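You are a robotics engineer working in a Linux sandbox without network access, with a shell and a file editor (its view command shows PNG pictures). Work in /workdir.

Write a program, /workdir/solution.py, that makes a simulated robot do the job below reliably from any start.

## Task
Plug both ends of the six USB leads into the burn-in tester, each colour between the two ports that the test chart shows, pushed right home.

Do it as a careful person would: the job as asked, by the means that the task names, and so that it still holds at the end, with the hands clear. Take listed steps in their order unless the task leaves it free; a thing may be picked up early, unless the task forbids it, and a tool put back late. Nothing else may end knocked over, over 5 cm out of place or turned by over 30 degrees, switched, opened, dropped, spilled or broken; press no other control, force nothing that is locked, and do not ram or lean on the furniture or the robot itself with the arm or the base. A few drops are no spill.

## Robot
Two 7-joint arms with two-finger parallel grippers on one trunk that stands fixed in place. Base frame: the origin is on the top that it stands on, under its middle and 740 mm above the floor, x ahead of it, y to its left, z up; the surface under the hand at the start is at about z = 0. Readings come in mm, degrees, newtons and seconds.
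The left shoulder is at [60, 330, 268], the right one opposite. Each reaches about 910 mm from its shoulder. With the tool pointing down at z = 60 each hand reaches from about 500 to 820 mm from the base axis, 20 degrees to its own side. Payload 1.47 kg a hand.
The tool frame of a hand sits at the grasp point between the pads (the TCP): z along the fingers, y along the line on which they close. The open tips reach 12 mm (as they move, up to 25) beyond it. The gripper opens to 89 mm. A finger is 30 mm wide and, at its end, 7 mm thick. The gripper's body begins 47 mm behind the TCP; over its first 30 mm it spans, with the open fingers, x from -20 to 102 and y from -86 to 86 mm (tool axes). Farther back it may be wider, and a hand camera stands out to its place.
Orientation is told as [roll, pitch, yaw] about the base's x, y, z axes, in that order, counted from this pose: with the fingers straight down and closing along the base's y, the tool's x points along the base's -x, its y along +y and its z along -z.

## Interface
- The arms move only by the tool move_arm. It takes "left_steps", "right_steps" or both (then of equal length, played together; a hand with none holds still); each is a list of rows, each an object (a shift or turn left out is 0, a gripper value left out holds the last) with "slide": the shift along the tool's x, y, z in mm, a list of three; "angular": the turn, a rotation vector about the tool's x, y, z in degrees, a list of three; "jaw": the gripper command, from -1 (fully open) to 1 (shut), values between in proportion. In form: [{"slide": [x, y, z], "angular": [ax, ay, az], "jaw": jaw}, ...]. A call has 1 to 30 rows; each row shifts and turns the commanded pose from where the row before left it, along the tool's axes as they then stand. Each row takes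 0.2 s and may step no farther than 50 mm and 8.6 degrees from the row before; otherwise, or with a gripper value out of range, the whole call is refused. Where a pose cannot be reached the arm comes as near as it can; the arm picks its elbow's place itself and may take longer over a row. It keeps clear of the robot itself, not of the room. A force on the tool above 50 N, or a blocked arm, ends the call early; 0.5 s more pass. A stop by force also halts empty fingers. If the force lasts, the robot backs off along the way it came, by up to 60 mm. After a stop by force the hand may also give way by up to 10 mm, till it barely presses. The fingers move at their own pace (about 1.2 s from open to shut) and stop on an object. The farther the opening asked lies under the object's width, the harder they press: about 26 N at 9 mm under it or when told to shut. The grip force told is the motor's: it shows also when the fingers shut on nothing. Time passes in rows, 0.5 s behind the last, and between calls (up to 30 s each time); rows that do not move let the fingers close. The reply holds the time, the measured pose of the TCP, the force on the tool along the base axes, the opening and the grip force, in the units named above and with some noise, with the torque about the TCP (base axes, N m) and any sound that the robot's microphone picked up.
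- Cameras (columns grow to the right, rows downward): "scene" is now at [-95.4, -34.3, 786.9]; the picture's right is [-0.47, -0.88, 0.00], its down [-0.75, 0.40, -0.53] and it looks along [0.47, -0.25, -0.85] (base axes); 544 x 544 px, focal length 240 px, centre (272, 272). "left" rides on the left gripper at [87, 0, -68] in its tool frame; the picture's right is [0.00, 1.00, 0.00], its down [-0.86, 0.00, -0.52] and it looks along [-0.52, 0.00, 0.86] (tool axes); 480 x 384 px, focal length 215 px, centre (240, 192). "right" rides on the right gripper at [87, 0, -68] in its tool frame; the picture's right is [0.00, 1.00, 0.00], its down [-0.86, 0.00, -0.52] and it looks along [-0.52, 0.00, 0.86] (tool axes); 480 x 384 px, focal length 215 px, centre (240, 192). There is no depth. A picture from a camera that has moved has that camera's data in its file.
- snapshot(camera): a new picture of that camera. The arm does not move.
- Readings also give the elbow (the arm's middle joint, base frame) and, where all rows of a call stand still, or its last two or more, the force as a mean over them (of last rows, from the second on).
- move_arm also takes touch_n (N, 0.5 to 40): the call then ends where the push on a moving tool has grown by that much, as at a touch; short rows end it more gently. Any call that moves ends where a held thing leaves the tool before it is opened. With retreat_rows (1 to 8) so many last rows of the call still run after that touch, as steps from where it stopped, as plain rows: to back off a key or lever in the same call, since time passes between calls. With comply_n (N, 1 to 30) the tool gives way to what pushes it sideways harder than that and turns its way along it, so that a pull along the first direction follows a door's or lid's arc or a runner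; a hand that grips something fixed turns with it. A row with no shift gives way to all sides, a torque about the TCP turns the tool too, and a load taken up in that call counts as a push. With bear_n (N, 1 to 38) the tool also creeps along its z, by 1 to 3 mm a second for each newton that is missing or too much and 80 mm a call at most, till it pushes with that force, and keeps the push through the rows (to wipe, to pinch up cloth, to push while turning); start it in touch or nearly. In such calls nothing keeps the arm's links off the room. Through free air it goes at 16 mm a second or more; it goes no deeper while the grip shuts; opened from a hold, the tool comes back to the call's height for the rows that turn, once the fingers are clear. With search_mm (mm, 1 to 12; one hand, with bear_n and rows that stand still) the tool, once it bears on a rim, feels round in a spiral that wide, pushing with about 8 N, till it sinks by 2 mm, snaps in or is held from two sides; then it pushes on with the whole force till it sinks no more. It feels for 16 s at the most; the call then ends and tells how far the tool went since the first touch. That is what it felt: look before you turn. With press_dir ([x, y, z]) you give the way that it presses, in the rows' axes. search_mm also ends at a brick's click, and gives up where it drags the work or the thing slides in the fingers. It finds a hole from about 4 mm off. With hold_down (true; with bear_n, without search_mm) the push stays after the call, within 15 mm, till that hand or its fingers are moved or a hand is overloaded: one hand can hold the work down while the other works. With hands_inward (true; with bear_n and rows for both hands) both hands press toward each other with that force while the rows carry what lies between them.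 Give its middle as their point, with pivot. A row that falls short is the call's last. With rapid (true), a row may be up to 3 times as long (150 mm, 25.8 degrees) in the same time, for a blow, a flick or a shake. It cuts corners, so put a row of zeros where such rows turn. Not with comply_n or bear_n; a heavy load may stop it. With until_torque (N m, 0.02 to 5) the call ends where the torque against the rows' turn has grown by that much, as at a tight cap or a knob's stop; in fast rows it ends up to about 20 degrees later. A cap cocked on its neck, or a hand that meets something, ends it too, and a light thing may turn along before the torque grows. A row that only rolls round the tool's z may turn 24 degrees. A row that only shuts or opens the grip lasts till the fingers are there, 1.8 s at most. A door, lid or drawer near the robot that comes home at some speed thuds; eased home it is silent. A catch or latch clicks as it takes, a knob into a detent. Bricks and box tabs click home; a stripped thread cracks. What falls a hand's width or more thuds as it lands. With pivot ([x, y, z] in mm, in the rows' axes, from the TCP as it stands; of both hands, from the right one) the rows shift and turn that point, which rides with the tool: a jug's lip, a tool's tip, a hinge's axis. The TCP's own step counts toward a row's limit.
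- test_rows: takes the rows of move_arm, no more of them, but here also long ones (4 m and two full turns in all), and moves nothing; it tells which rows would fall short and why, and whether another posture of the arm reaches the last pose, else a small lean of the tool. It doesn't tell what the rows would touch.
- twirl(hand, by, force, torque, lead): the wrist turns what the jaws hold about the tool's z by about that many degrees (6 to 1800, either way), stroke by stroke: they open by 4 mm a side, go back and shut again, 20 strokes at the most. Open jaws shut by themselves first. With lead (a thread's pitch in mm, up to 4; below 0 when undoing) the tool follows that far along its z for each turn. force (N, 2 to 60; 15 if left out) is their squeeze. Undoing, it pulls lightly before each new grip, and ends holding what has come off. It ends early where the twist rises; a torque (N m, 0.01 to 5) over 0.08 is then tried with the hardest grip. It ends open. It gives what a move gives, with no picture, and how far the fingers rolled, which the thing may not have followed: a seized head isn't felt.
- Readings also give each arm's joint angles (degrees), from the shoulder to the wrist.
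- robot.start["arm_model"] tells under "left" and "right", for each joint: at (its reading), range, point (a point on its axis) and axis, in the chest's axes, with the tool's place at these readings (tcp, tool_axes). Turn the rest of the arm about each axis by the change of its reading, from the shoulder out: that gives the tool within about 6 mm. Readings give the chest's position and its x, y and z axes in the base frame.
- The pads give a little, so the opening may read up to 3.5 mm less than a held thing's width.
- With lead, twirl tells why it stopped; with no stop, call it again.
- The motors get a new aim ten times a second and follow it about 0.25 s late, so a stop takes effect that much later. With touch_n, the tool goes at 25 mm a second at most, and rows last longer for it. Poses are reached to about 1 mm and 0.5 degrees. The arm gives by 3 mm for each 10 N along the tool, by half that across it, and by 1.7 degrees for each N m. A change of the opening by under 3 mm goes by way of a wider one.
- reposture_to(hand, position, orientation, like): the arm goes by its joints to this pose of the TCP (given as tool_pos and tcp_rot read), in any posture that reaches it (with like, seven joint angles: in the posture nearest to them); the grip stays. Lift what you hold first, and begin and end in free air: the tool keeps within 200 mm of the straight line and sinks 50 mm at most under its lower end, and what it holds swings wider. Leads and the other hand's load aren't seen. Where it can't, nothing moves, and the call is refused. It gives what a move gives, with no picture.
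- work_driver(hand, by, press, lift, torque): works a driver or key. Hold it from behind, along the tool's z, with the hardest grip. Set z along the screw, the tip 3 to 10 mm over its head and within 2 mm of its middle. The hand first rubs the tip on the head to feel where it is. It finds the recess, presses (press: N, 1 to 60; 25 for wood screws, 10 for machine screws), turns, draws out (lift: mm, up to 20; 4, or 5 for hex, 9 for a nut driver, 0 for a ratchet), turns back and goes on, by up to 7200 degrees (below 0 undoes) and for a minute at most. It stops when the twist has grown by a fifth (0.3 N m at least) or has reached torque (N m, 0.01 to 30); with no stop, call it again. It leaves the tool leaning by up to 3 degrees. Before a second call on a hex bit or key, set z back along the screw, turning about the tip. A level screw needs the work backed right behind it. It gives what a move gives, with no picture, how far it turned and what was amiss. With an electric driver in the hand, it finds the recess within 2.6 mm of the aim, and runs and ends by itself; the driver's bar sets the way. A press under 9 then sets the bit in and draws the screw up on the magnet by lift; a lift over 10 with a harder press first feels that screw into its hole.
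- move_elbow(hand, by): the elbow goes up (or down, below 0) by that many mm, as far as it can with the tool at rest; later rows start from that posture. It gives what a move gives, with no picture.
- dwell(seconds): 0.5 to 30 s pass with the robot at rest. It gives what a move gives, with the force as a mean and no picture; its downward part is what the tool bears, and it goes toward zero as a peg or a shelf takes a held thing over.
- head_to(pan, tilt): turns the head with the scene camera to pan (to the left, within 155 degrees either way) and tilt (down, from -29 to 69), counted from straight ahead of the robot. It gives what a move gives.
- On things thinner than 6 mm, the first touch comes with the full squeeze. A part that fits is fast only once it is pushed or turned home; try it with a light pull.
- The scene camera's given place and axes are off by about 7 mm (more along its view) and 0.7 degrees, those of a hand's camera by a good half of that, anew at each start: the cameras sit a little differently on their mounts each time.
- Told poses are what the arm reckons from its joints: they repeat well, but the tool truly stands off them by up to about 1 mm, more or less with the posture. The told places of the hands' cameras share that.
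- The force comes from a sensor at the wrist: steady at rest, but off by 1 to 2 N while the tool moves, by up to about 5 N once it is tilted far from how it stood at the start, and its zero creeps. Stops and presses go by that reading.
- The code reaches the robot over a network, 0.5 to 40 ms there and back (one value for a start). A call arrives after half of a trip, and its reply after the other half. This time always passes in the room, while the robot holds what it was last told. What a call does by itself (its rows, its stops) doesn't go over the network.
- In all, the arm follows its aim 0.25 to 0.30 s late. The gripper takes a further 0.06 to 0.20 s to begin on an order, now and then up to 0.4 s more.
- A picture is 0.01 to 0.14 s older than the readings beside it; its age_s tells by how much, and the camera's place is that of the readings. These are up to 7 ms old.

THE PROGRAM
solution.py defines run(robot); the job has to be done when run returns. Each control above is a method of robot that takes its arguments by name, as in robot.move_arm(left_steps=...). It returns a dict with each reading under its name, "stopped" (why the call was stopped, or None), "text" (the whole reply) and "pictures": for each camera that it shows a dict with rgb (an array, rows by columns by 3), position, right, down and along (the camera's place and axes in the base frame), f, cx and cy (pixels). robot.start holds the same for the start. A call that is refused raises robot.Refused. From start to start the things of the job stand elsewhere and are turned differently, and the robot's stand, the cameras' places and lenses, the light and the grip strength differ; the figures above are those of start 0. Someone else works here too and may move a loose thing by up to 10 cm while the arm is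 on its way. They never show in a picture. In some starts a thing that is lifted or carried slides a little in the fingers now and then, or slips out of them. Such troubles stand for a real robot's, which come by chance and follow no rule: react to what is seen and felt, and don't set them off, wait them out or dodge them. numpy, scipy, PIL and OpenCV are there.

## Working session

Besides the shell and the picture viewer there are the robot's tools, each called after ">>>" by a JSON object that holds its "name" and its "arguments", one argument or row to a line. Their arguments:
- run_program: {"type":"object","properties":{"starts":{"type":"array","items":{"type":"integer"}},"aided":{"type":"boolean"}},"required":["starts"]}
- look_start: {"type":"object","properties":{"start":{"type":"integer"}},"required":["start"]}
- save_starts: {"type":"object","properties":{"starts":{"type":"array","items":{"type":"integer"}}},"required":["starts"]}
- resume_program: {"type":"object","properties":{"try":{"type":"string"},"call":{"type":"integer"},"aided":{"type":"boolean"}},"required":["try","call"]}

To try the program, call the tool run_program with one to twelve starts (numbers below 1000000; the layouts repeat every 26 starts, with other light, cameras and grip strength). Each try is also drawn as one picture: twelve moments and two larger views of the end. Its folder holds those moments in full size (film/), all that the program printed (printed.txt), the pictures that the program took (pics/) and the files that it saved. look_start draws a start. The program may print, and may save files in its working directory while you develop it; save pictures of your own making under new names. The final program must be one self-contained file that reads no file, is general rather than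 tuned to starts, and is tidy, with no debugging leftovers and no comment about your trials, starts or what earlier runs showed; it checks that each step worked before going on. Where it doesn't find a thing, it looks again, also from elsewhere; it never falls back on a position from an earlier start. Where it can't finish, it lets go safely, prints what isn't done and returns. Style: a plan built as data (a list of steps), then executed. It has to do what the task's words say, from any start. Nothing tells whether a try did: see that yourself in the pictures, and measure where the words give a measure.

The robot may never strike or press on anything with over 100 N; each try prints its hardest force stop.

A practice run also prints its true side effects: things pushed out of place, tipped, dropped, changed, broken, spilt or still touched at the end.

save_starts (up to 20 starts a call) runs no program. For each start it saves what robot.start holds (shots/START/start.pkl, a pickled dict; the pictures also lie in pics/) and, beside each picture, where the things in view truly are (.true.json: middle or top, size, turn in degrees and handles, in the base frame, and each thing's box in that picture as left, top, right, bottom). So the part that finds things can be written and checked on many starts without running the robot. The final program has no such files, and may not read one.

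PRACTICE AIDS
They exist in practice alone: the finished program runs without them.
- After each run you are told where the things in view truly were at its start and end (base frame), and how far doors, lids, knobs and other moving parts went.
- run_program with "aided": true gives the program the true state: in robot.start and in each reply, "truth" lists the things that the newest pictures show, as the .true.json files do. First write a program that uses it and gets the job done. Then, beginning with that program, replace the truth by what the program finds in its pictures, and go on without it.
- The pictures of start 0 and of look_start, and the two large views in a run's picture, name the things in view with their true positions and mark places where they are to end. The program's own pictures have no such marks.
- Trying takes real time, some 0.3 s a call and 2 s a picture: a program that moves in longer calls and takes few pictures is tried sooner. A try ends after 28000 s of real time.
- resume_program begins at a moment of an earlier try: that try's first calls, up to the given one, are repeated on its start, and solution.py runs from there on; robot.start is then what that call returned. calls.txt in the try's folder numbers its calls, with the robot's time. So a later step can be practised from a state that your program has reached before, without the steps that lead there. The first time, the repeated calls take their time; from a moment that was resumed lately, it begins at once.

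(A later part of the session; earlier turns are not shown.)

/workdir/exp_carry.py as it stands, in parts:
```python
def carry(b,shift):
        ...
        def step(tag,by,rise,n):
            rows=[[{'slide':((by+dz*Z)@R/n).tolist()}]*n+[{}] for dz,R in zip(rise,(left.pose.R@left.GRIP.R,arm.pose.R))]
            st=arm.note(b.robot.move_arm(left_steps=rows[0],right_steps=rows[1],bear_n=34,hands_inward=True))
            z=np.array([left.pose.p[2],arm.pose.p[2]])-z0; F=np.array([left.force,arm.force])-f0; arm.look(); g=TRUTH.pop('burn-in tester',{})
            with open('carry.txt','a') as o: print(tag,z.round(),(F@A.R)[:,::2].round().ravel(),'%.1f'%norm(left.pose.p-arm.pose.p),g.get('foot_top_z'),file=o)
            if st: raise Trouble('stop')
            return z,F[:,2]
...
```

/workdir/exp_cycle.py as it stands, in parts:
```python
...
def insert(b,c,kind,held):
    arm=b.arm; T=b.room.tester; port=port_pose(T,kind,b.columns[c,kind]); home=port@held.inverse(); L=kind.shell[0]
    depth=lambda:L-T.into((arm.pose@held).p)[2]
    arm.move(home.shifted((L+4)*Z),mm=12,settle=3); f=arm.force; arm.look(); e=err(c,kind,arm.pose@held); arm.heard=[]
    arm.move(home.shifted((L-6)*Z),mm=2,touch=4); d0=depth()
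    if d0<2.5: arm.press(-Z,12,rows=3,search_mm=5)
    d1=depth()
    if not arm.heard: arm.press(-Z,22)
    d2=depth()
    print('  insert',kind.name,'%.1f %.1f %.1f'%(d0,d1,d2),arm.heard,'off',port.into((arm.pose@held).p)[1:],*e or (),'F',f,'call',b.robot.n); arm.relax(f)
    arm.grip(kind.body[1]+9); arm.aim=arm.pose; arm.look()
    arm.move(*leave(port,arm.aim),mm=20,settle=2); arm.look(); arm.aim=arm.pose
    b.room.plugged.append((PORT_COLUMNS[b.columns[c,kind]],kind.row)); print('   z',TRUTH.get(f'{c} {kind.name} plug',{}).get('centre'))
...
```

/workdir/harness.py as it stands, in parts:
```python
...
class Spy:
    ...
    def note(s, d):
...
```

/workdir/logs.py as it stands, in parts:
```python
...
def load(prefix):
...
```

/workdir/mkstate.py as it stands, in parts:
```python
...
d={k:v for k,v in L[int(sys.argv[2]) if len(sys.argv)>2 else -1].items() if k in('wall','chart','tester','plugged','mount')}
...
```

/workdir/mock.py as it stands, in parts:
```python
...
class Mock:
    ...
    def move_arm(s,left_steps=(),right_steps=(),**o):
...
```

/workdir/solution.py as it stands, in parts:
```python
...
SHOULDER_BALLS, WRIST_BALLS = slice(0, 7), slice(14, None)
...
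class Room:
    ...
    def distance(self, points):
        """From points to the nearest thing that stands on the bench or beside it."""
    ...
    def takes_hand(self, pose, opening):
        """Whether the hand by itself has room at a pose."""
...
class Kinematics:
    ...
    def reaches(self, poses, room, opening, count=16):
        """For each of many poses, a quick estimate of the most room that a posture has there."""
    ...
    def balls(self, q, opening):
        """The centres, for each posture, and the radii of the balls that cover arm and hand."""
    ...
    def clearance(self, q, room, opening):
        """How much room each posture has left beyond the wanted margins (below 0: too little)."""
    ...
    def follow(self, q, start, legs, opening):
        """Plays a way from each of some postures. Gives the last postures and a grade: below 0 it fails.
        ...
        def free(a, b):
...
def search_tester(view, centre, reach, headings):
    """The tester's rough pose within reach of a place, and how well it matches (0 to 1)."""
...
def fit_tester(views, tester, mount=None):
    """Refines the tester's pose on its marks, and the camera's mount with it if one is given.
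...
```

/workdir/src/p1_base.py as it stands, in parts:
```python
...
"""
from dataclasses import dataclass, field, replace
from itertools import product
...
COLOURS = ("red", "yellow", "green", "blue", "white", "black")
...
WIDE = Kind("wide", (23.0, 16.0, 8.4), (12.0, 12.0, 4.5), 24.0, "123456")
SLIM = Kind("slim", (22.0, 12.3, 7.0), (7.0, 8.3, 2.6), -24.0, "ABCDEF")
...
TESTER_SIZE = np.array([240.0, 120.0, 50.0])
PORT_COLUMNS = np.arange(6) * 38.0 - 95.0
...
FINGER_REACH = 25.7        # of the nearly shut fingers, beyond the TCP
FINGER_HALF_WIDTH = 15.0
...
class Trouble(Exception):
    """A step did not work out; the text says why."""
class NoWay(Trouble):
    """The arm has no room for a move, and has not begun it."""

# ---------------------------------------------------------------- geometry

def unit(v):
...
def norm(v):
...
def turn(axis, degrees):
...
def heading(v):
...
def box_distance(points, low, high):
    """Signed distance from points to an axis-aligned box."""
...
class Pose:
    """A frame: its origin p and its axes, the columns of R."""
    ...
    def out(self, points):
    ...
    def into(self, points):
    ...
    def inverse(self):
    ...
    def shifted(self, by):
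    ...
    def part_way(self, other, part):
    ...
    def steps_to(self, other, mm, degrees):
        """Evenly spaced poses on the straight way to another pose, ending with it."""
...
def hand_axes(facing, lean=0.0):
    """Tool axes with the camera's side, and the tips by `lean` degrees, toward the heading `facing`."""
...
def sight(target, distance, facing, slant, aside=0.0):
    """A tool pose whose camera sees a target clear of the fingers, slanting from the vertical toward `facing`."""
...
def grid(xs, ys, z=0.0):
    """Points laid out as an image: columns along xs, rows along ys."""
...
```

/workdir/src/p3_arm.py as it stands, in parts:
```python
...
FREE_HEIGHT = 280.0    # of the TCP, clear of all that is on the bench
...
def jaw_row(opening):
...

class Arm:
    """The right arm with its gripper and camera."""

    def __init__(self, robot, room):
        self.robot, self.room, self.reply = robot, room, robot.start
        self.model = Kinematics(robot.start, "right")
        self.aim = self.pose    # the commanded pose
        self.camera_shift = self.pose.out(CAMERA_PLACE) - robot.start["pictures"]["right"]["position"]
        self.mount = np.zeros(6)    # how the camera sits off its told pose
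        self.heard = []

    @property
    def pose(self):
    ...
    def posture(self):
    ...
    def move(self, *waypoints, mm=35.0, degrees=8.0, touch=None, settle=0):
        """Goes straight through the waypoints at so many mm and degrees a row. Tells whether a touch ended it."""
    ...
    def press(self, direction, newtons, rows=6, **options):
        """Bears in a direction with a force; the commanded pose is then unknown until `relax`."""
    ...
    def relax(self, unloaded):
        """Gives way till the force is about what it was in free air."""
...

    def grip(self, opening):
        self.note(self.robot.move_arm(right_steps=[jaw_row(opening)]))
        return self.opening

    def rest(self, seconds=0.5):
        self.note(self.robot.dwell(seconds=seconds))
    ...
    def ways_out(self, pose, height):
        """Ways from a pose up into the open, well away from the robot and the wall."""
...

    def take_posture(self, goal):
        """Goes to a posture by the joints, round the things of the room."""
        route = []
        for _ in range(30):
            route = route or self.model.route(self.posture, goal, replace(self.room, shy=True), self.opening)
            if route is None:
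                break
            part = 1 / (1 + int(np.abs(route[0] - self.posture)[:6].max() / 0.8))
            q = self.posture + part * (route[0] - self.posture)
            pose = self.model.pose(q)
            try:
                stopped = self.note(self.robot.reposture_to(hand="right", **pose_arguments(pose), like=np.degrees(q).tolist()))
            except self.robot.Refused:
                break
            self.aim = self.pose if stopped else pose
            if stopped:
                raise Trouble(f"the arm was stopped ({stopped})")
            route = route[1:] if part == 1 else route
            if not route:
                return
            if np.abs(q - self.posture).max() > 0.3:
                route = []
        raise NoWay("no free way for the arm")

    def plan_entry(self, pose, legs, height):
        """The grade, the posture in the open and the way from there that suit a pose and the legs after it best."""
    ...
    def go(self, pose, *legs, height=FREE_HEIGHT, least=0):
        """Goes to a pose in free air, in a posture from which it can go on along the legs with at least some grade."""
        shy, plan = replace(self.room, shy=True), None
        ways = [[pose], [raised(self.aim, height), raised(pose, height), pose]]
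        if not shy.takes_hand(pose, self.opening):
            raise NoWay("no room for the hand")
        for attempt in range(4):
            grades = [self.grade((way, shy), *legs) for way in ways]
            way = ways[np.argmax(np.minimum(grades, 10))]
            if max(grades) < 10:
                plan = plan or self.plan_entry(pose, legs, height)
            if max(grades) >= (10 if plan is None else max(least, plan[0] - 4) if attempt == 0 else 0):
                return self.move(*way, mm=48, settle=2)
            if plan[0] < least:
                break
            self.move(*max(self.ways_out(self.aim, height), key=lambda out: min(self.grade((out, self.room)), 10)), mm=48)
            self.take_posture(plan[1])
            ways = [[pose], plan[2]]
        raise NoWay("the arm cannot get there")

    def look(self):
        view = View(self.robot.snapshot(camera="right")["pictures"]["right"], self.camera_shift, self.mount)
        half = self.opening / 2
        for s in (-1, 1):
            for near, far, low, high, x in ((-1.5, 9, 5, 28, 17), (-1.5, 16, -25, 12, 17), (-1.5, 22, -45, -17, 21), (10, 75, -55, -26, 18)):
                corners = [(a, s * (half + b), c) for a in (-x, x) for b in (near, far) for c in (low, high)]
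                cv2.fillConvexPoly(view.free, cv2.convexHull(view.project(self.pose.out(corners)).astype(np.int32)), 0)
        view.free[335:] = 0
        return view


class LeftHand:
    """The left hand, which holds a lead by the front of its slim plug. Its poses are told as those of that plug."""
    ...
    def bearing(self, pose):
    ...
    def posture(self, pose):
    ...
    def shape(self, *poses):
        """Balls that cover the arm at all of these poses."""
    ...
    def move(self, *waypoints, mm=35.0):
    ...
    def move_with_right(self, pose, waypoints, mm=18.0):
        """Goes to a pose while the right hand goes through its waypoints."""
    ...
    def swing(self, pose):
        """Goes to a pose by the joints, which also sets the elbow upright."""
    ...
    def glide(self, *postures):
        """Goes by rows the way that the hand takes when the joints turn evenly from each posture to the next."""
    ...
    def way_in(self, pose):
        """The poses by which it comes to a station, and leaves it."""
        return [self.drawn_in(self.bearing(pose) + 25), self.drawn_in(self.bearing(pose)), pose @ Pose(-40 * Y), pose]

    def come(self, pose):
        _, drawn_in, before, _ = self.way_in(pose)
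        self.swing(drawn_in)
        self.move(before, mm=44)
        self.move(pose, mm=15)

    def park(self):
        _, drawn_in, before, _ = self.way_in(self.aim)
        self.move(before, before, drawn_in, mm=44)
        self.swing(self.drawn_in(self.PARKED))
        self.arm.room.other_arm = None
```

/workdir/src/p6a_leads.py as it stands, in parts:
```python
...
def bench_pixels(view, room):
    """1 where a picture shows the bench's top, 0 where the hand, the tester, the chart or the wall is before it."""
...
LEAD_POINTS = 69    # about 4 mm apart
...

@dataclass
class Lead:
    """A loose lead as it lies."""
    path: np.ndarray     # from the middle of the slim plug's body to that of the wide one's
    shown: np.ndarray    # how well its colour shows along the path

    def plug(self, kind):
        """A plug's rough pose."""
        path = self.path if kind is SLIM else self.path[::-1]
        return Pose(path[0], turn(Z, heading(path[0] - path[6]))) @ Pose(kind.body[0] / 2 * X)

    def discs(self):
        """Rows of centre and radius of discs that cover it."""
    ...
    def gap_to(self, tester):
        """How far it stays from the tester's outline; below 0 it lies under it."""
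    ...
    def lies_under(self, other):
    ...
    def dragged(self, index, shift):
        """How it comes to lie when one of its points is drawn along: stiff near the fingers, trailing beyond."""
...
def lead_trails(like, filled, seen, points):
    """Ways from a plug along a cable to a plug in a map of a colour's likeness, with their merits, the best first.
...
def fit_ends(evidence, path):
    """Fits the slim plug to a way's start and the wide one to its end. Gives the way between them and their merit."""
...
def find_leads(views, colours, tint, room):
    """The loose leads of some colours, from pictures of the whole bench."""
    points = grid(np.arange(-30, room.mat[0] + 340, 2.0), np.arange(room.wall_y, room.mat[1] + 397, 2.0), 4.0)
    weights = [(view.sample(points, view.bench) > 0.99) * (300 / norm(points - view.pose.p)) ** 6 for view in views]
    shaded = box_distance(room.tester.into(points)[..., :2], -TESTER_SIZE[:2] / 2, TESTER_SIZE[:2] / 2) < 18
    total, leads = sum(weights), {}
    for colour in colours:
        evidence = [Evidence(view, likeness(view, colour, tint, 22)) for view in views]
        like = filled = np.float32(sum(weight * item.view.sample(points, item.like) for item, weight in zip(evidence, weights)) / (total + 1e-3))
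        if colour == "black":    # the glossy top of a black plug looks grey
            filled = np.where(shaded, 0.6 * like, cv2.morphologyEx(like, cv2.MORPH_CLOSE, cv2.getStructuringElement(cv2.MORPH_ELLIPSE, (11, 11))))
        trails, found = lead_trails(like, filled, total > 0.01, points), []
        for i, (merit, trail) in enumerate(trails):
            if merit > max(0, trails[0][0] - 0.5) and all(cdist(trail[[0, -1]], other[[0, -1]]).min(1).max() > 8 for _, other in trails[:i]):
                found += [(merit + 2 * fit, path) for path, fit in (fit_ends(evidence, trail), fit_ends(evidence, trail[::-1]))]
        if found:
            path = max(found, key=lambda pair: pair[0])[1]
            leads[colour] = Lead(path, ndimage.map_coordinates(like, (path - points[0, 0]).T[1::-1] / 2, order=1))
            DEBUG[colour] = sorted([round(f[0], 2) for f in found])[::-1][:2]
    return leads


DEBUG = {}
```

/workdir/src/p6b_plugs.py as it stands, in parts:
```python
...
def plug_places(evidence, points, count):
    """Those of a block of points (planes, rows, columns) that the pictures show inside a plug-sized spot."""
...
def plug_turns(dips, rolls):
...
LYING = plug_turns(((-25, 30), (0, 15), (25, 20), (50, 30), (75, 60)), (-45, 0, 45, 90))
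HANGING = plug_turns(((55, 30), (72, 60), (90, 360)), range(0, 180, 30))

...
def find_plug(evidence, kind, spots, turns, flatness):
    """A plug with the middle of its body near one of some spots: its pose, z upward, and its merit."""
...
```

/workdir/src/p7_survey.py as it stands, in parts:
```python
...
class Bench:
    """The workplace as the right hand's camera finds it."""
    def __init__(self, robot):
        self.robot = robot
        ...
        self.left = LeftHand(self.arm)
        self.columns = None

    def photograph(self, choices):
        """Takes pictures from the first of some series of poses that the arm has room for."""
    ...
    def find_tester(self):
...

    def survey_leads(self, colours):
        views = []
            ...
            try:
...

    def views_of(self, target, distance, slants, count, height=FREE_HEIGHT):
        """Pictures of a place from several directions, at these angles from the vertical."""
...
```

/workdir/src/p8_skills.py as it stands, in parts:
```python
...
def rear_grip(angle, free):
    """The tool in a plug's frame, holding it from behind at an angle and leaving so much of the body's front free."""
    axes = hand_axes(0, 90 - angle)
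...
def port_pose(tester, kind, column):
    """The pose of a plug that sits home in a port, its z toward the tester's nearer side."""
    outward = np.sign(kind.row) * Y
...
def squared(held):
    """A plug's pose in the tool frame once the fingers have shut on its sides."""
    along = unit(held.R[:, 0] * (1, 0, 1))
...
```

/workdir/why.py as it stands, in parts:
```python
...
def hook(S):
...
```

```bash
cd /workdir; python - <<'E'
s=open('src/p6a_leads.py').read()
s=s.replace('''            DEBUG[colour] = sorted([round(f[0], 2) for f in found])[::-1][:2]
''','').replace('DEBUG = {}\n','')
s=s.replace('''    total, leads = sum(weights), {}
    for colour''','''    total, leads = sum(weights), {}

    def read(image, path):
        return ndimage.map_coordinates(image, (path - points[0, 0]).T[1::-1] / 2, order=1)

    for colour''')
s=s.replace('''        trails, found = lead_trails(like, filled, total > 0.01, points), []
''','''        trails, bulk, found = lead_trails(like, filled, total > 0.01, points), cv2.GaussianBlur(filled, (0, 0), 4), []
''')
s=s.replace('''                found += [(merit + 2 * fit, path) for path, fit in (fit_ends(evidence, trail), fit_ends(evidence, trail[::-1]))]
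''','''                for path, fit in (fit_ends(evidence, trail), fit_ends(evidence, trail[::-1])):
                    found.append((merit + 2 * fit + read(bulk, path[[0, -1]]) @ (-0.5, 0.5), path))
''')
s=s.replace("Lead(path, ndimage.map_coordinates(like, (path - points[0, 0]).T[1::-1] / 2, order=1))","Lead(path, read(like, path))")
open('src/p6a_leads.py','w').write(s)

s=open('src/p1_base.py').read()
s=s.replace("from dataclasses import","from copy import copy\nfrom dataclasses import")
open('src/p1_base.py','w').write(s)

s=open('src/p3_arm.py').read()
s=s.replace('''class Arm:
''','''@dataclass
class Approach:
    """One way for the right arm to go about a piece of work."""
    pose: Pose       # where it begins, in free air
    legs: list       # the way on from there
    detail: object   # what the work needs to know of this choice
    height: float = FREE_HEIGHT    # at which the hand travels there


class Arm:
''')
s=s.replace('''    def look(self):''','''    def enter(self, approaches):
        """Goes to the beginning of the first approach that it has room for, and gives that one's detail."""
        for way in approaches:
            try:
                self.go(way.pose, *way.legs, height=way.height, least=2)
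                return way.detail
            except NoWay:
                continue
        raise NoWay("the arm has no room for it")

    def could_enter(self, approaches, room):
        trial = copy(self)
        trial.room = room
        return any(trial.plan_entry(way.pose, way.legs, way.height)[0] >= 6 for way in approaches)

    def look(self):''')
s=s.replace('''        return [self.drawn_in(self.bearing(pose) + 25), self.drawn_in(self.bearing(pose)), pose @ Pose(-40 * Y), pose]

    def come(self, pose):
        _, drawn_in, before, _ = self.way_in(pose)
        self.swing(drawn_in)
        self.move(before, mm=44)
        self.move(pose, mm=15)

    def park(self):
        _, drawn_in, before, _ = self.way_in(self.aim)
        self.move(before, before, drawn_in, mm=44)
''','''        return [self.drawn_in(self.bearing(pose) + 25), self.drawn_in(self.bearing(pose)), pose @ Pose((9, -40, 0)), pose]

    def come(self, pose):
        _, drawn_in, before, _ = self.way_in(pose)
        self.arm.room.other_arm = self.shape(pose)
        self.swing(drawn_in)
        self.move(before, mm=44)
        self.move(pose @ Pose(8 * X), pose @ Pose(8 * X), pose, mm=15)

    def park(self):
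        _, drawn_in, before, _ = self.way_in(self.aim)
        self.move(self.aim @ Pose(6 * X), before, before, drawn_in, mm=44)
''')
open('src/p3_arm.py','w').write(s)

s=open('src/p7_survey.py').read()
s=s.replace('''        self.columns = None
''','''        self.tint = None        # of the right hand's camera
        self.columns = None     # of the ports, by colour and kind of plug
        self.home = None        # where the tester belongs, once it has been moved
        self.loose = list(COLOURS)
        self.leads = {}         # how the loose leads were last seen to lie
        self.stirred = set(COLOURS)    # those that may have moved since
''')
a=s.index('    def survey_leads'); b=s.index('    def views_of')
s=s[:a]+'''    def survey_leads(self):
        views = []
        for offset in ((200, 170), (30, 170), (-150, 170), (-150, -170), (30, -170), (200, -170)):
            try:
                views += self.photograph([sight(self.mat + (*offset, 0), 320, 0, slant, aside)] for slant in (0, -15, -30, -40) for aside in (0, -60))
            except NoWay:
                continue
        for view in views:
            view.bench = bench_pixels(view, self.room)
        self.leads, self.stirred = find_leads(views, self.loose, self.tint, self.room), set()

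    def lead(self, colour):
        """A loose lead as it lies now."""
        if colour in self.stirred or colour not in self.leads:
            self.survey_leads()
        if colour not in self.leads:
            raise Trouble("the lead is not to be seen")
        return self.leads[colour]

    def other_discs(self, colour):
        return np.concatenate([[(0, 999, 0, 0)]] + [lead.discs() for other, lead in self.leads.items() if other != colour])

    def locate_plug(self, colour, kind, views, near, reach, heights, turns, flatness=0.0, likely=np.zeros((0, 3))):
        span, evidence = np.arange(-reach, reach + 1, 2.0), [self.evidence(view, colour) for view in views]
        points = np.stack([grid(span + near[0], span + near[1], z) for z in np.arange(*heights, 2.0)])
        return find_plug(evidence, kind, np.r_[plug_places(evidence, points, 3), likely], turns, flatness)

    def track_tester(self, view):
        """Checks in a picture that the tester stands where it did, and follows it if not. Tells whether it has moved."""
        known = self.room.tester
        tester, _, agree = fit_tester([view], known)
        if agree < 6:
            rough, score = search_tester(view, known.p, 110, heading(known.R[:, 0]) + np.arange(-30, 31, 3))
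            tester, _, agree = fit_tester([view], rough)
        moved = agree >= 6 and norm(tester.out([(-95, 0, 0), (95, 0, 0)]) - known.out([(-95, 0, 0), (95, 0, 0)])).max() > 2
        self.room.tester = tester if moved else known
        return moved

    def check_tester(self):
        """Measures anew where the tester stands."""
        for reach in (20, 170):
            known, views = self.room.tester, []
            for facings in ((0, 20, -20), (50, 80, 30), (-50, -80, -30)):
                try:
                    views += self.photograph([sight(known.p, far, facing, slant)] for far in (220, 300, 360) for facing in facings for slant in (-15, -30))
                except NoWay:
                    continue
            for view in views:
                rough, _ = search_tester(view, known.p, reach, heading(known.R[:, 0]) + np.arange(-30, 31, 3))
                tester, _, agree = fit_tester(views, rough)
                if agree >= 14:
                    self.room.tester = tester
                    return views
            self.find_tester()
        raise Trouble("the tester's marks are not clear")

'''+s[b:]
open('src/p7_survey.py','w').write(s)
E
cat > src/p8a_tester.py <<'E'
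# ---------------------------------------------------------------- moving the tester
# It is too wide for a gripper, so the two shut hands squeeze its ends between them.

def end_grips(tester, slants, gap, up=0.0):
    """The poses of the left and the right hand beside the tester's ends, at their slants."""
    (tilt, lean), half = slants, TESTER_SIZE[0] / 2 + gap
    left = tester @ Pose((-half, 0, up - 17), turn(Y, -tilt) @ hand_axes(90)) @ Pose((0, -7, -FINGER_REACH))
    right = tester @ Pose((half + 1, 0, up - 24 - 0.1 * lean), hand_axes(90, lean)) @ Pose((0, 7, -FINGER_REACH))
    return left @ LeftHand.GRIP.inverse(), right


def carry_ways(bench, goal):
    """The approaches for taking the tester to a pose; the detail is the hands' slants."""
    left, before, after = bench.left, bench.room, replace(bench.room, tester=goal)
    for slants in product((15, 30, 45), (0, -15, -30)):
        lefts, rights = zip(*(end_grips(tester, slants, 18, up) for tester in (before.tester, goal) for up in (0, 220)))
        postures = np.array([left.posture(pose) for pose in lefts])
        centres, radii = left.model.balls(postures, 0)
        if np.degrees(postures[:, 3]).min() > 62 and (replace(before, tester=None).distance(centres) - radii)[:, WRIST_BALLS].min() > 8:
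            yield Approach(rights[1], [([rights[0]], replace(before, other_arm=left.shape(*lefts[:2]))),
                                       ([rights[2]], replace(before, tester=None)),
                                       ([rights[3]], replace(after, other_arm=left.shape(*lefts[2:])))], slants)


def move_both(bench, shifts, **options):
    """One row for each pair of shifts of the left and the right hand. Tells why it was stopped, if it was."""
    axes = (bench.left.pose @ LeftHand.GRIP).R, bench.arm.pose.R
    left_steps, right_steps = ([{"slide": (pair[i] @ axes[i]).tolist()} for pair in shifts] for i in (0, 1))
    return bench.arm.note(bench.robot.move_arm(left_steps=left_steps, right_steps=right_steps, **options))


def squeeze_and_carry(bench, goal, lift):
    """With the hands at the tester's ends: takes it to the goal, just clear of the bench or sliding, and lets go."""
    arm, left, start = bench.arm, bench.left, bench.room.tester
    along, shift, squeeze = start.R[:, 0], (goal.p - start.p) * (1, 1, 0), {"bear_n": 29 if lift else 16, "hands_inward": True}
    eased = np.diff((1 - np.cos(np.linspace(0, np.pi, 18))) / 2)
    if lift:    # the left arm yields more under the load, the more so the farther it reaches
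        sag = 0.07 * (norm(left.pose.p + shift - left.model.base) - norm(left.pose.p - left.model.base))
        take_up, rise = np.array([12 * Z + 5 * along, 5 * Z]), np.array([19 * Z + 4 * along, 13 * Z])
        calls = [[take_up / 4] * 4, [rise / 6] * 6 + [part * np.array([shift + sag * Z, shift]) for part in eased] + [-(take_up + rise) / 7] * 7]
    else:
        calls = [[part * np.array([shift, shift]) for part in eased]]
    stopped = move_both(bench, np.zeros((15, 2, 3)), **squeeze)
    for shifts in calls:
        stopped = stopped or move_both(bench, shifts, **squeeze)
    move_both(bench, [np.array([-5 * along, 4 * along])] * 5 + [np.zeros((2, 3))])
    arm.aim, left.aim = arm.pose, left.pose


def move_tester(bench, goal):
    """Takes the tester to a pose that is turned as its present one, and measures where it came to stand."""
    arm, left, room, start = bench.arm, bench.left, bench.room, bench.room.tester
    bench.home = bench.home or start
    lift = any(lead.gap_to(start.part_way(goal, part)) < 10 for lead in bench.leads.values() for part in (0, 0.5, 1))
    arm.grip(0)
    left.grip(0)
    slants = arm.enter(carry_ways(bench, goal))
    above, beside, touching = (end_grips(start, slants, gap, up) for gap, up in ((18, 220), (18, 0), (5, 0)))
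    arm.move(beside[1].shifted(45 * Z))
    if arm.move(beside[1], mm=5, touch=6):
        raise Trouble("the hand met something beside the tester")
    drawn_in = left.drawn_in(left.bearing(beside[0]))
    upright = Pose(drawn_in.p - 130 * Z, beside[0].R)
    first, last = left.posture(drawn_in), left.posture(upright)
    turning = [first, np.r_[last[:6], first[6]], last]
    left.swing(drawn_in)
    left.glide(*turning)
    try:
        left.move(above[0], beside[0].shifted(45 * Z))
        left.move(beside[0], mm=10)
        left.move_with_right(touching[0], [touching[1]] * 2, 5)
        squeeze_and_carry(bench, goal, lift)
        room.tester = start.shifted((arm.aim.p + left.aim.p - beside[0].p - beside[1].p) * (0.5, 0.5, 0))
    finally:
        left.move(left.aim.shifted(220 * Z), upright)
        left.glide(*turning[::-1])
        left.swing(left.drawn_in(left.PARKED))
    left.grip(24)
    arm.shift(220 * Z)
    bench.stirred = set(bench.loose)
    bench.check_tester()


def put_tester_back(bench):
    for _ in range(3):
        if bench.home is None or bench.home.gap(bench.room.tester)[0] < 20:
            return
        move_tester(bench, Pose(bench.home.p, bench.room.tester.R))
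    raise Trouble("the tester is not back in its place")


E
cat > src/p8b_drag.py <<'E'
# ---------------------------------------------------------------- drawing a lead within reach

OPEN = 22.0    # the fingers' opening on the way to a plug


def finger_room(grip, opening, discs):
    """How far some discs stay from the ground that the fingers sweep as they shut."""
    tips = Pose(grip.out(FINGER_REACH * Z), turn(Z, heading(grip.R[:, 1]) + 90))
    half = np.array([FINGER_HALF_WIDTH, opening / 2 + 7])
    return (box_distance(tips.into(discs[:, :3])[:, :2], -half, half) - discs[:, 3]).min()


def upright_grips(plug):
    """The two upright grips on the rear of a lying slim plug, which leave its front to the left hand."""
    flat = Pose(plug.out(-15 * X), turn(Z, heading(plug.R[:, 0])))
    return [flat @ Pose((-9, 0, 23), hand_axes(facing)) for facing in (180, 0)]


def set_down_fingers(arm, grip):
    """Lowers the fingers till their tips are just clear of the bench."""
    arm.move(grip.shifted(16 * Z), mm=20, settle=2)
    if arm.move(grip.shifted(-2.5 * Z), mm=3, touch=3):
        arm.shift(1.5 * Z)
    else:
        arm.move(grip.shifted(-1 * Z))


def pinches(bench, colour):
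    """The grips in which the arm can pinch a lead on the bench: (awkwardness, point of the path, pose, opening), the best first."""
    path, others, found = bench.leads[colour].path, bench.other_discs(colour), []
    for index in (1, *range(8, LEAD_POINTS - 8, 3), LEAD_POINTS - 2):
        along = unit(path[min(index + 3, LEAD_POINTS - 1)] - path[max(index - 3, 0)])
        opening, rolls = (15.0, (0, 6, -6)) if 1 < index < LEAD_POINTS - 2 else (20.0 if index == 1 else 24.0, (0, 7, -7, 13, -13))
        for flip, lean, roll in product((0, 180), (0, -25, 25), rolls):
            axes = turn(along, roll) @ hand_axes(heading(along) + flip, lean)
            tip = path[index] * (1, 1, 0) + (opening / 2 + 7) * abs(np.sin(np.radians(roll))) * Z
            grip = Pose(tip - axes @ (-np.sign(lean) * FINGER_HALF_WIDTH, 0, FINGER_REACH), axes)
            if finger_room(grip, opening, others) > 1:
                found.append((2.5 * index + 2 * abs(lean) + 0.6 * roll ** 2, index, grip, opening))
    margins = bench.arm.model.reaches([grip for _, _, grip, _ in found], bench.room, 18)
    found = [(cost + 3 * max(10 - margin, 0), *rest) for (cost, *rest), margin in zip(found, margins) if margin > 0]
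    return sorted(found, key=lambda pinch: pinch[0])


def remoteness(bench, colour):
    """A function that tells how far a place of the slim plug is from those where it can be picked up (below 0: among them)."""
    step, others, axes = 25.0, bench.other_discs(colour), bench.leads[colour].plug(SLIM).R
    points = bench.mat + grid(np.arange(-250, 126, step), np.arange(-275, 276, step), 3.0)
    grips = [grip for point in points.reshape(-1, 3) for angle in (-20, 20) for grip in upright_grips(Pose(point, axes @ turn(Z, angle)) @ Pose(11 * X))]
    grips = [grip if grip.R[:, 0] @ (grip.p - bench.arm.model.base) > -100 and finger_room(grip, OPEN, others) > 4 else Pose(-999 * Y) for grip in grips]
    good = np.pad((bench.arm.model.reaches(grips, bench.room, OPEN) > 4).reshape(*points.shape[:2], 2, 2).any(3).all(2), 6)
    field = step * (ndimage.distance_transform_edt(~good) - np.minimum(ndimage.distance_transform_edt(good), 1.5) + good - 0.5)
    return lambda place: ndimage.map_coordinates(field, (place - points[0, 0])[1::-1, None] / step + 6, order=1, mode="nearest")[0]


def drag_ways(bench, colour):
    """The approaches for drawing a lead so that its slim plug can be picked up, the most promising first."""
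    lead, room, remote, plans, tried = bench.leads[colour], bench.room, remoteness(bench, colour), [], []
    shifts = [shift for shift in grid(*[np.arange(-200, 201, 20.0)] * 2).reshape(-1, 3) if 15 < norm(shift) < 210]

    def crowding(path):
        gaps = np.minimum.reduce([room.distance(path), norm(path - bench.arm.model.base) - 65, path[:, 0] - 20])
        return np.maximum(20 - gaps[[0, -1]], 0).sum() + max(6 - gaps.min(), 0)

    for awkwardness, index, grip, opening in pinches(bench, colour):
        if len(tried) < 10 and not any(abs(index - i) < 6 and grip.gap(pose)[1] < 20 for i, pose in tried):
            tried.append((index, grip))
            for shift in shifts:
                after = lead.dragged(index, shift)
                cost = awkwardness + 0.6 * norm(shift) + 5 * remote(after.path[0]) + 2.5 * crowding(after.path)
                plans.append((cost, grip, shift, opening, after))
    plans = [plan for plan in sorted(plans, key=lambda plan: plan[0])[:1200]
             if all(room.takes_hand(plan[1].shifted(part * plan[2]), plan[3]) for part in (1, 0.25, 0.5, 0.75))][:400]
    margins = bench.arm.model.reaches([grip.shifted(shift) for _, grip, shift, _, _ in plans], room, OPEN)
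    offered = []
    for (_, grip, shift, opening, after), margin in zip(plans, margins):
        if margin > 2 and offered.count(grip) < 3:
            offered.append(grip)
            yield Approach(grip.shifted(70 * Z), [([grip, grip.shifted(shift), grip.shifted(shift + 90 * Z)], room)], (grip, shift, opening, after))


def drag(bench, colour):
    arm = bench.arm
    arm.grip(18)
    grip, shift, opening, after = arm.enter(drag_ways(bench, colour))
    bench.stirred = set(bench.loose)
    arm.grip(opening)
    set_down_fingers(arm, grip)
    arm.grip(0)
    low = arm.aim
    caught = arm.move(low.shifted(10 * Z), low.shifted(shift + 10 * Z), low.shifted(shift + 2 * Z), mm=8, touch=6)
    arm.grip(opening + 4)
    arm.shift(90 * Z)
    bench.leads[colour] = after
    if caught:
        raise Caught("the lead is caught")


E
cat > src/p8c_plugging.py <<'E'
# ---------------------------------------------------------------- plugging a lead in
# A lying plug cannot be gripped so that it could be pushed down into a port. So the left hand holds the lead up by
# its slim plug, and the right hand takes first the hanging wide plug and then the slim one from behind.

LOW_CORNER = np.array([-FINGER_HALF_WIDTH, 0.0, FINGER_REACH])    # of the fingers, in the tool frame
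CARRY_HEIGHT = 480.0    # of the TCP, with a hanging lead clear of the plugged ones


def rear_grip(angle, free):
    """The tool in a plug's frame, holding it from behind at an angle and leaving so much of the body's front free."""
    axes = hand_axes(0, 90 - angle)
    back = free + 2 * FINGER_HALF_WIDTH * np.sin(np.radians(angle))
    return Pose((-back, 0, np.interp(angle, (0, 20), (-13, -7))) - axes @ LOW_CORNER, axes)


def port_pose(tester, kind, column):
    """The pose of a plug that sits home in a port, its z toward the tester's nearer side."""
    outward = np.sign(kind.row) * Y
    return tester @ Pose((PORT_COLUMNS[column], kind.row, 1.0), np.column_stack([-Z, np.cross(outward, -Z), outward]))


def squared(held):
    """A plug's pose in the tool frame once the fingers have shut on its sides."""
    along = unit(held.R[:, 0] * (1, 0, 1))
    across = np.sign(held.R[1, 1]) * Y
    return Pose(held.p * (1, 0, 1), np.column_stack([along, across, np.cross(along, across)]))


def way_to_port(port, grip, out):
    return [port.shifted(110 * Z + out * port.R[:, 2]) @ grip, port.shifted(35 * Z + out / 2 * port.R[:, 2]) @ grip]


def way_from_port(port, tool):
    clear = tool.shifted(-25 * tool.R[:, 2] + 10 * port.R[:, 2] + 10 * Z)
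    return [clear, clear.shifted(150 * Z + 50 * port.R[:, 2] * (port.R[0, 2] > 0))]


def with_cable(balls, foot, length, radius):
    """An arm's balls, and more for a cable that runs straight up from a point."""
    centres = foot + np.outer(np.arange(0, length, radius), Z)
    return np.r_[centres, balls[0]], np.r_[np.full(len(centres), radius), balls[1]]


class Plugging:
    """The work on one lead."""

    def __init__(self, bench, colour):
        self.bench, self.arm, self.left, self.room, self.colour = bench, bench.arm, bench.left, bench.room, colour
        self.held = None       # the pose of the plug in the right hand, in the tool frame
        self.seated = set()    # the kinds of plug that are home
        self.wanted_gap = 0.0  # between the lead and the tester
        self.setbacks = 0

    def port(self, kind, room=None):
        return port_pose((room or self.room).tester, kind, self.bench.columns[self.colour, kind])

    def port_place(self, kind):
        return PORT_COLUMNS[self.bench.columns[self.colour, kind]], kind.row

    # ------------------------------------------------------------ the ways of the two hands

    def high_station(self, room):
        """Where the left hand holds the slim plug while the wide one hangs free, and the room then."""
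        station = self.left.station(self.port(WIDE, room).out(-10 * Z), 435, 55, (630, 850))
        return station, replace(room, other_arm=with_cable(self.left.shape(station), self.hanging(station).p - 10 * Z, 160, 8))

    def low_station(self, room):
        """Where the left hand holds the slim plug while the wide one is in its port, and the room then."""
        port = self.port(WIDE, room)
        station = self.left.station(port.out(-50 * Z), 245, 55, (480, 900))
        return station, replace(room, other_arm=with_cable(self.left.shape(station), port.p, 230, 25))

    @staticmethod
    def hanging(station):
        """Where the wide plug is to be expected under the left hand."""
        behind = heading(-station.R[:, 0])
        return Pose(station.p + turn(Z, behind) @ (54, 6, -211), turn(Z, behind + 15) @ turn(Y, 90))

    def pick_ways(self, plug, room):
        others = self.bench.other_discs(self.colour)
        for opening, grip in product((OPEN, 18.0), upright_grips(plug)):
            if finger_room(grip, opening, others) > 0 and (opening == OPEN or finger_room(grip, OPEN, others) <= 0):
                yield Approach(grip.shifted(60 * Z), [([grip, grip.shifted(200 * Z)], room)], (grip, opening))

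    def give_ways(self):
        places = (self.port(WIDE).p, self.room.tester.p, *(np.array([x, self.bench.mat[1] + y, 0]) for x in (380, 300) for y in (0, 100)))
        for place, dip in product(places, (30, 10)):
            station = self.left.station(place, 440, dip)
            grip = station @ self.held.inverse()
            away = [grip.shifted(40 * station.R[:, 2] - back * station.R[:, 0] * (1, 1, 0)) for back in (0, 90)]
            room = replace(self.room, other_arm=self.left.shape(*self.left.way_in(station)))
            yield Approach(away[0], [([grip, *away], room)], (station, grip, away), CARRY_HEIGHT)

    def hanging_ways(self, room):
        high, low, port = self.high_station(room)[0], self.low_station(room)[0], self.port(WIDE, room)
        plug = self.hanging(high)
        for angle, aside in product((30, 24, 18), (65, 45)):
            grip = rear_grip(angle, 2.5)
            looks = [plug @ Pose((0, y, 35)) @ grip for y in (aside, -aside, 0)]
            down = [*way_to_port(port, grip, 40), port @ grip, *way_from_port(port, port @ grip)]
            yield Approach(looks[0], [([*looks, plug @ grip], replace(room, other_arm=self.left.shape(high))),
                                      (down, replace(room, other_arm=self.left.shape(low)))], (grip, looks), 200)

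    def back_ways(self, room):
        station, port = self.low_station(room)[0], self.port(SLIM, room)
        for angle, camera_inward in ((15, 1), (5, 1), (-5, 1), (-15, 1), (5, 0), (-5, 0), (-15, 0), (-25, 1), (-25, 0)):
            grip = Pose(R=turn(X, 180 * (angle < 0))) @ rear_grip(abs(angle), 7.5) @ Pose(R=turn(Z, 180 * (camera_inward != (angle < 0))))
            down = [*way_to_port(port, grip, 18), port @ grip, *way_from_port(port, port @ grip)]
            yield Approach((station @ grip).shifted(30 * station.R[:, 2] + 40 * Z),
                           [([station @ grip], replace(room, other_arm=self.left.shape(*self.left.way_in(station)[2:]))),
                            (down, replace(room, other_arm=None))], grip, 370)

    def ports_in_reach(self, room):
        return (self.arm.could_enter(self.back_ways(room), self.low_station(room)[1])
                and self.arm.could_enter(self.hanging_ways(room), self.high_station(room)[1]))

    def tester_places(self):
        """Poses of the tester that leave the lead uncovered and stand on no plug, the best first."""
        bench, tester, found = self.bench, self.room.tester, []
        lead, bare = bench.leads[self.colour], replace(self.room, tester=None)
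        rim = grid(np.linspace(-120, 120, 9), (-60, 60), -25).reshape(-1, 3)
        for along, ahead in product(range(-240, 241, 15), range(-45, 106, 15)):
            place = tester.shifted(along * tester.R[:, 0] + ahead * X)
            clear = min(bare.distance(place.out(rim)).min(), norm(place.out(rim) - self.arm.model.base).min() - 70)
            plugs = min(Lead(other.path[[0, -1]], None).gap_to(place) for other in bench.leads.values())
            if clear > 20 and plugs > 28 and lead.gap_to(place) > self.wanted_gap + 15:
                covered = sum(other.gap_to(place) < 10 for other in bench.leads.values())
                found.append((np.hypot(along, 1.5 * ahead) + 2 * max(45 - lead.gap_to(place), 0) + 50 * covered + 2 * max(45 - plugs, 0), place))
        return [place for _, place in sorted(found, key=lambda pair: pair[0])]

    # ------------------------------------------------------------ the steps

    def make_way(self):
        """Moves the tester if it stands on the lead, or where the arm cannot serve the lead's ports."""
        for _ in range(4):
            lead, failed = self.bench.lead(self.colour), []
            self.arm.grip(OPEN)
            if lead.gap_to(self.room.tester) > self.wanted_gap and self.ports_in_reach(self.room):
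                return
            for place in self.tester_places():
                if place.gap(self.room.tester)[0] > 25 and all(place.gap(other)[0] > 25 for other in failed):
                    if self.arm.could_enter(carry_ways(self.bench, place), self.room) and self.ports_in_reach(replace(self.room, tester=place)):
                        move_tester(self.bench, place)
                        break
                    failed.append(place)
            else:
                raise NoWay("there is no place for the tester")
        raise Trouble("the tester is still in the way")

    def bring_within_reach(self):
        for _ in range(6):
            plug = self.bench.lead(self.colour).plug(SLIM)
            self.arm.grip(OPEN)
            if self.arm.could_enter(self.pick_ways(plug, self.room), self.room):
                return
            drag(self.bench, self.colour)
        raise Trouble("the slim plug stays out of reach")

    def shut_on(self, kind, plug):
        width = self.arm.grip(0)
        self.held = squared(self.arm.pose.inverse() @ plug)
        if abs(width - kind.body[1]) > 2:
            raise Trouble(f"the fingers missed the {kind.name} plug")

    def check_hold(self, kind):
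        if abs(self.arm.opening - kind.body[1]) > 2:
            raise Trouble(f"the {kind.name} plug slipped out")

    def pick_up(self):
        bench, arm, lead = self.bench, self.arm, self.bench.lead(self.colour)
        near = lead.path[0]
        plug, merit = bench.locate_plug(self.colour, SLIM, bench.views_of(near, 170, (12, 30), 3), near, 30, (2, 30), LYING, 0.1, near[None])
        if merit < 0.4:
            raise Trouble("the slim plug is not where it was")
        grip, opening = arm.enter(self.pick_ways(plug, self.room))
        arm.grip(opening)
        set_down_fingers(arm, grip)
        self.shut_on(SLIM, plug)
        if arm.shift(200 * Z, mm=10, touch=6):
            arm.move(grip.shifted(3 * Z), mm=15)
            raise Caught("the lead is caught")
        del bench.leads[self.colour]
        bench.stirred |= {colour for colour, other in bench.leads.items() if cdist(lead.path, other.path).min() < 25}

    def give_to_left(self):
        arm, left = self.arm, self.left
        arm.rise(CARRY_HEIGHT)
        station, grip, away = arm.enter(self.give_ways())
        arm.move(grip, settle=1)
        self.check_hold(SLIM)
        left.come(station)
        if abs(left.grip(0) - SLIM.body[2]) > 2:
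            raise Trouble("the left hand missed the slim plug")
        arm.grip(28)
        self.held = None
        arm.move(*away)

    def take_wide(self):
        bench, arm, left = self.bench, self.arm, self.left
        station, room = self.high_station(self.room)
        arm.keep_clear(left.shape(*left.aim.steps_to(station, 60, 90)))
        left.move(station)
        self.room.other_arm = room.other_arm
        grip, looks = arm.enter(self.hanging_ways(self.room))
        views, expected = [], self.hanging(station)
        for pose in looks:
            arm.move(pose, settle=2)
            views.append(arm.look())
        near = expected.out(-11.5 * X)
        likely = near + np.array(list(product((-4, 0, 4), range(-16, 17, 4), range(-8, 9, 4)))) @ expected.R.T
        plug, merit = bench.locate_plug(self.colour, WIDE, views, near, 50, near[2] + np.array([-20, 30]), HANGING, likely=likely)
        if merit < 0.2:
            raise Trouble("the hanging plug is not to be seen")
        if plug.R[:, 2] @ expected.R[:, 2] < 0:
            plug = plug @ Pose(R=turn(X, 180))
        plumb = Pose(plug.out(-11.5 * X), turn(Z, heading(plug.R[:, 2])) @ turn(Y, 90)) @ Pose(11.5 * X)
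        plug = plumb.part_way(plug, 0.5)
        arm.move(plug @ Pose(35 * Z) @ grip)
        arm.move(plug @ grip, mm=10, settle=2)
        self.shut_on(WIDE, plug)

    def bring_wide_down(self):
        station = self.low_station(self.room)[0]
        self.left.move_with_right(station, way_to_port(self.port(WIDE), self.held.inverse(), 40))
        self.room.other_arm = self.left.shape(station)

    def take_slim(self):
        arm, left = self.arm, self.left
        station, room = self.low_station(self.room)
        left.move(station)
        self.room.other_arm = room.other_arm
        arm.grip(OPEN)
        grip = arm.enter(self.back_ways(self.room))
        arm.move(station @ grip, mm=10, settle=2)
        self.shut_on(SLIM, station)
        left.grip(24)
        left.park()
        arm.move(*way_to_port(self.port(SLIM), self.held.inverse(), 18), mm=15, degrees=6)

    def push_home(self, kind):
        arm, length = self.arm, kind.shell[0]

        def above(height, aside=0.0):
            return self.port(kind) @ Pose((-height, 0, aside)) @ self.held.inverse()

        def depth():
            return length - self.room.tester.into((arm.pose @ self.held).p)[2]

        for aside in (0, 5, -5, 0):
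            arm.move(above(length + 4, aside), mm=12, settle=3)
            if self.bench.track_tester(arm.look()):
                arm.move(above(length + 4, aside), mm=12, settle=3)
            self.check_hold(kind)
            unloaded, arm.heard = arm.force, []
            arm.move(above(length - 6, aside), mm=2, touch=4)
            first = depth()
            if first < 2.5:
                arm.press(-Z, 12, rows=3, search_mm=5)
            if not arm.heard and depth() > min(first + 3.5, 3):
                arm.press(-Z, 22)
            home = "snap" in " ".join(arm.heard) or depth() > length - 1.5
            if home:
                arm.press(-Z, 18, rows=3)
            NOTE(self.colour, kind.name, '%.1f %.1f' % (first, depth()), arm.heard, self.port(kind).into((arm.pose @ self.held).p)[1:])
            arm.relax(unloaded)
            if home:
                break
            arm.shift(max(depth() + 4, 2) * Z, mm=5)
        else:
            raise Trouble(f"the {kind.name} plug does not go in")
        self.seated.add(kind)
        arm.grip(kind.body[1] + 9)
        self.held, arm.aim = None, arm.pose
        arm.move(*way_from_port(self.port(kind), arm.aim), mm=20, settle=2)
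        arm.aim = arm.pose
        self.room.plugged.append(self.port_place(kind))
        if len(self.seated) == 2:
            self.bench.loose.remove(self.colour)


E
rm src/p8_skills.py
cat > src/p9_plan.py <<'E'
# ---------------------------------------------------------------- the plan

@dataclass
class Step:
    text: str
    action: object
    arguments: tuple = ()
    work: Plugging = None    # the work that it is part of


def lead_steps(work):
    steps = (("get the tester out of the way", work.make_way),
             ("bring the slim plug within reach", work.bring_within_reach),
             ("pick it up", work.pick_up),
             ("give it to the left hand", work.give_to_left),
             ("take the hanging wide plug", work.take_wide),
             ("bring the wide plug down", work.bring_wide_down),
             ("push the wide plug home", work.push_home, (WIDE,)),
             ("take the slim plug back", work.take_slim),
             ("push the slim plug home", work.push_home, (SLIM,)))
    return [Step(f"{work.colour} lead: {text}", *rest, work=work) for text, *rest in steps]


def lead_order(bench, works):
    """The loose leads: the uncovered and the upper ones first, and from the tester outward."""
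    waiting, order = [colour for colour in bench.loose if works[colour].setbacks < 5], []

    def rank(colour):
        lead = bench.leads.get(colour)
        if lead is None:
            return works[colour].setbacks // 2, 2, 0, 0
        others = [bench.leads[other] for other in waiting if other != colour and other in bench.leads]
        hemmed_in = any(finger_room(upright_grips(lead.plug(SLIM))[0], 18, other.discs()) <= 0 for other in others)
        gap, along = lead.gap_to(bench.room.tester), bench.room.tester.into(lead.path.mean(0))[0]
        covered = gap <= works[colour].wanted_gap
        return works[colour].setbacks // 2, covered, sum(lead.lies_under(other) for other in others) + 1.5 * hemmed_in, -along if covered else gap

    while waiting:
        order.append(min(waiting, key=rank))
        waiting.remove(order[-1])
    return order


def run(robot):
    robot = Spy(robot)
    bench = Bench(robot)
    works = {colour: Plugging(bench, colour) for colour in COLOURS}
    plan = [Step("move the left arm aside", bench.left.get_ready), Step("find the tester", bench.find_tester),
            Step("measure the tester", bench.calibrate), Step("read the chart", bench.read_chart), Step("find the leads", bench.survey_leads)]
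    for step in plan:
        TAG[0] = step.text
        step.action(*step.arguments)
    plan = [step for colour in lead_order(bench, works) for step in lead_steps(works[colour])]
    plan += [Step("put the tester back", put_tester_back, (bench,)), Step("check", bench.check_tester)]
    skip = None
    for step in plan:
        TAG[0] = step.text
        if skip and step.work is skip:
            continue
        try:
            step.action(*step.arguments)
        except Trouble as trouble:
            print("TROUBLE", robot.n, step.text, trouble)
            if not isinstance(trouble, NoWay) or step.action.__name__ not in ("make_way", "bring_within_reach", "pick_up"):
                return
            skip = step.work


E
python - <<'E'
s=open('/workdir/src/p1_base.py').read()
s=s.replace('''# ---------------------------------------------------------------- geometry''','''class Caught(Trouble):
    """A lead does not come along."""


# ---------------------------------------------------------------- geometry''')
open('/workdir/src/p1_base.py','w').write(s)
s=open('/workdir/src/p3_arm.py').read()
s=s.replace('''            self.move(*max(self.ways_out(self.aim, height), key=lambda out: min(self.grade((out, self.room)), 10)), mm=48)
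''','''            self.rise(height)
''')
s=s.replace('''    def take_posture(self''','''    def rise(self, height):
        self.move(*max(self.ways_out(self.aim, height), key=lambda out: min(self.grade((out, self.room)), 10)), mm=48)

    def keep_clear(self, balls):
        """Steps aside from where the other arm is going to be."""
        swept, best = replace(self.room, other_arm=balls, shy=True), (-np.inf, self.aim)
        for shift in sorted(product((0, 60, 120), (0, -60, 60, -120), (0, 60, -60)), key=norm):
            q, grade = self.model.follow(self.posture[None], self.aim, [([self.aim.shifted(shift)], self.room)], self.opening)
            margin = min(grade[0], self.model.clearance(q, swept, self.opening)[0])
            best = max(best, (margin, self.aim.shifted(shift)), key=lambda pair: pair[0])
            if margin > 3:
                break
        self.move(best[1])

    def take_posture(self''')
s=s.replace('''    def grip(self, opening):
        self.note(self.robot.move_arm(right_steps=[jaw_row(opening)]))
''','''    def grip(self, opening):
        if opening != self.asked_opening:
            self.note(self.robot.move_arm(right_steps=[jaw_row(opening)]))
        self.asked_opening = opening
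''')
s=s.replace('''        self.heard = []

''','''        self.asked_opening, self.heard = None, []

''',1)
open('/workdir/src/p3_arm.py','w').write(s)
s=open('/workdir/src/p6b_plugs.py').read()
s=s.replace("HANGING = plug_turns(((55, 30), (72, 60), (90, 360)), range(0, 180, 30))","HANGING = plug_turns(((90, 360),), range(0, 180, 20))")
open('/workdir/src/p6b_plugs.py','w').write(s)
E
cat >> harness.py <<'E'
def NOTE(*a):
    with open('notes.txt','a') as o: print(*a,file=o)
E
cat > t_mock.py <<'E'
import sys,os,io,contextlib,traceback,time,pickle
import solution as S, numpy as np, mock
def one(n):
    D=pickle.load(open('tmp/layout%d.pkl'%n,'rb')); tester=S.Pose(*D['tester']); chart=S.Pose(*D['chart']); B=[]
    R=mock.Mock(S,pickle.load(open('shots/%d/start.pkl'%n,'rb')))
    init=S.Bench.__init__; S.Bench.__init__=lambda b,r:(init(b,r),B.append(b),b.leads.update({c:S.Lead(*p) for c,p in D['paths'].items()}))[0]
    S.search_tester=lambda *a:(B[0].room.tester or tester,1); S.fit_tester=lambda v,t,m=None:(t,m,99); S.find_chart=lambda *a:(chart,1); S.camera_tint=lambda *a:np.ones(3)
    S.read_chart=lambda *a:{(c,k):k.labels.index(l) for k,ls in ((S.WIDE,'123456'),(S.SLIM,'CAEBFD')) for c,l in zip(S.COLOURS,ls)}
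    S.find_leads=lambda *a:dict(B[0].leads); S.bench_pixels=lambda *a:0; S.Arm.look=S._look; S.NOTE=lambda *a:0
    S.match_marks=lambda *a:(np.zeros((0,3)),np.zeros((0,2)))
    S.Bench.locate_plug=lambda b,c,k,*a,**kw:(b.leads[c].plug(k) if c in b.leads else S.Plugging.hanging(b.left.aim),1)
    R.held=lambda h:0 if 'tester' in S.TAG[0] else 7 if h=='left' else 16 if 'wide' in S.TAG[0] else 12.3
    def wrap(o,name,f):
        g=getattr(o,name)
        def h(*a,**k): r=g(*a,**k); f(r,*a); return r
        setattr(o,name,h)
    def entered(r,*a):
        t=S.TAG[0]; c=t[:3]
        if 'reach' in t: g,sh,op,af=r; print(c+':drag(i%d,tilt%d,%d,%d)'%(S.norm(B[0].leads[t.split()[0]].path-g.out((0,0,25))).argmin(),np.degrees(np.arccos(-g.R[2,2]*.99999)),*sh[:2]),end=' ')
        elif 'slim plug back' in t: print(c+':a%d%s'%(round(-np.degrees(np.arcsin(r.R[2,2]))),'' if r.R[2,0]<0 else 'F'),end=' ')
    wrap(S.Arm,'enter',entered); wrap(S,'squeeze_and_carry',lambda r,b,g,l:print(S.TAG[0][:3]+':%s(%d,%d)'%('CARRY' if l else 'SLIDE',*(g.p-b.room.tester.p)[:2]),end=' '))
    if os.environ.get("WHY"): import why; why.hook(S,os.environ["WHY"])
    o=io.StringIO(); t=time.time(); os.makedirs('/tmp/m%d'%n,exist_ok=True); os.chdir('/tmp/m%d'%n); open('trace.txt','w')
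    with contextlib.redirect_stdout(o):
        try: S.run(R)
        except Exception: print("CRASH",S.TAG[0],traceback.format_exc()[-int(os.environ.get("TB",300)):])
    return '%d [cpu %.0f t %.0f gap %.0f] '%(n,time.time()-t,R.t,R.gap)+o.getvalue().strip()
from multiprocessing import Pool
for o in Pool(2,maxtasksperchild=1).imap(one,[int(a) for a in sys.argv[1:]] or [n for n in range(26) if n!=17]): print(o,flush=True)
E
export OMP_NUM_THREADS=1 OPENBLAS_NUM_THREADS=1; ./build.sh harness.py; time python t_mock.py 10 0
```

```text
10 [cpu 2 t 132 gap 48] TROUBLE 81 black lead: give it to the left hand the arm fell short of its way (out of reach)
0 [cpu 19 t 487 gap 13] blu:a5 whi:a15 gre:a5 yel:drag(i11,tilt0,0,60) yel:a15 TROUBLE 323 black lead: get the tester out of the way there is no place for the tester
TROUBLE 323 red lead: get the tester out of the way there is no place for the tester
real	0m19.332s
user	0m21.105s
sys	0m0.380s
```

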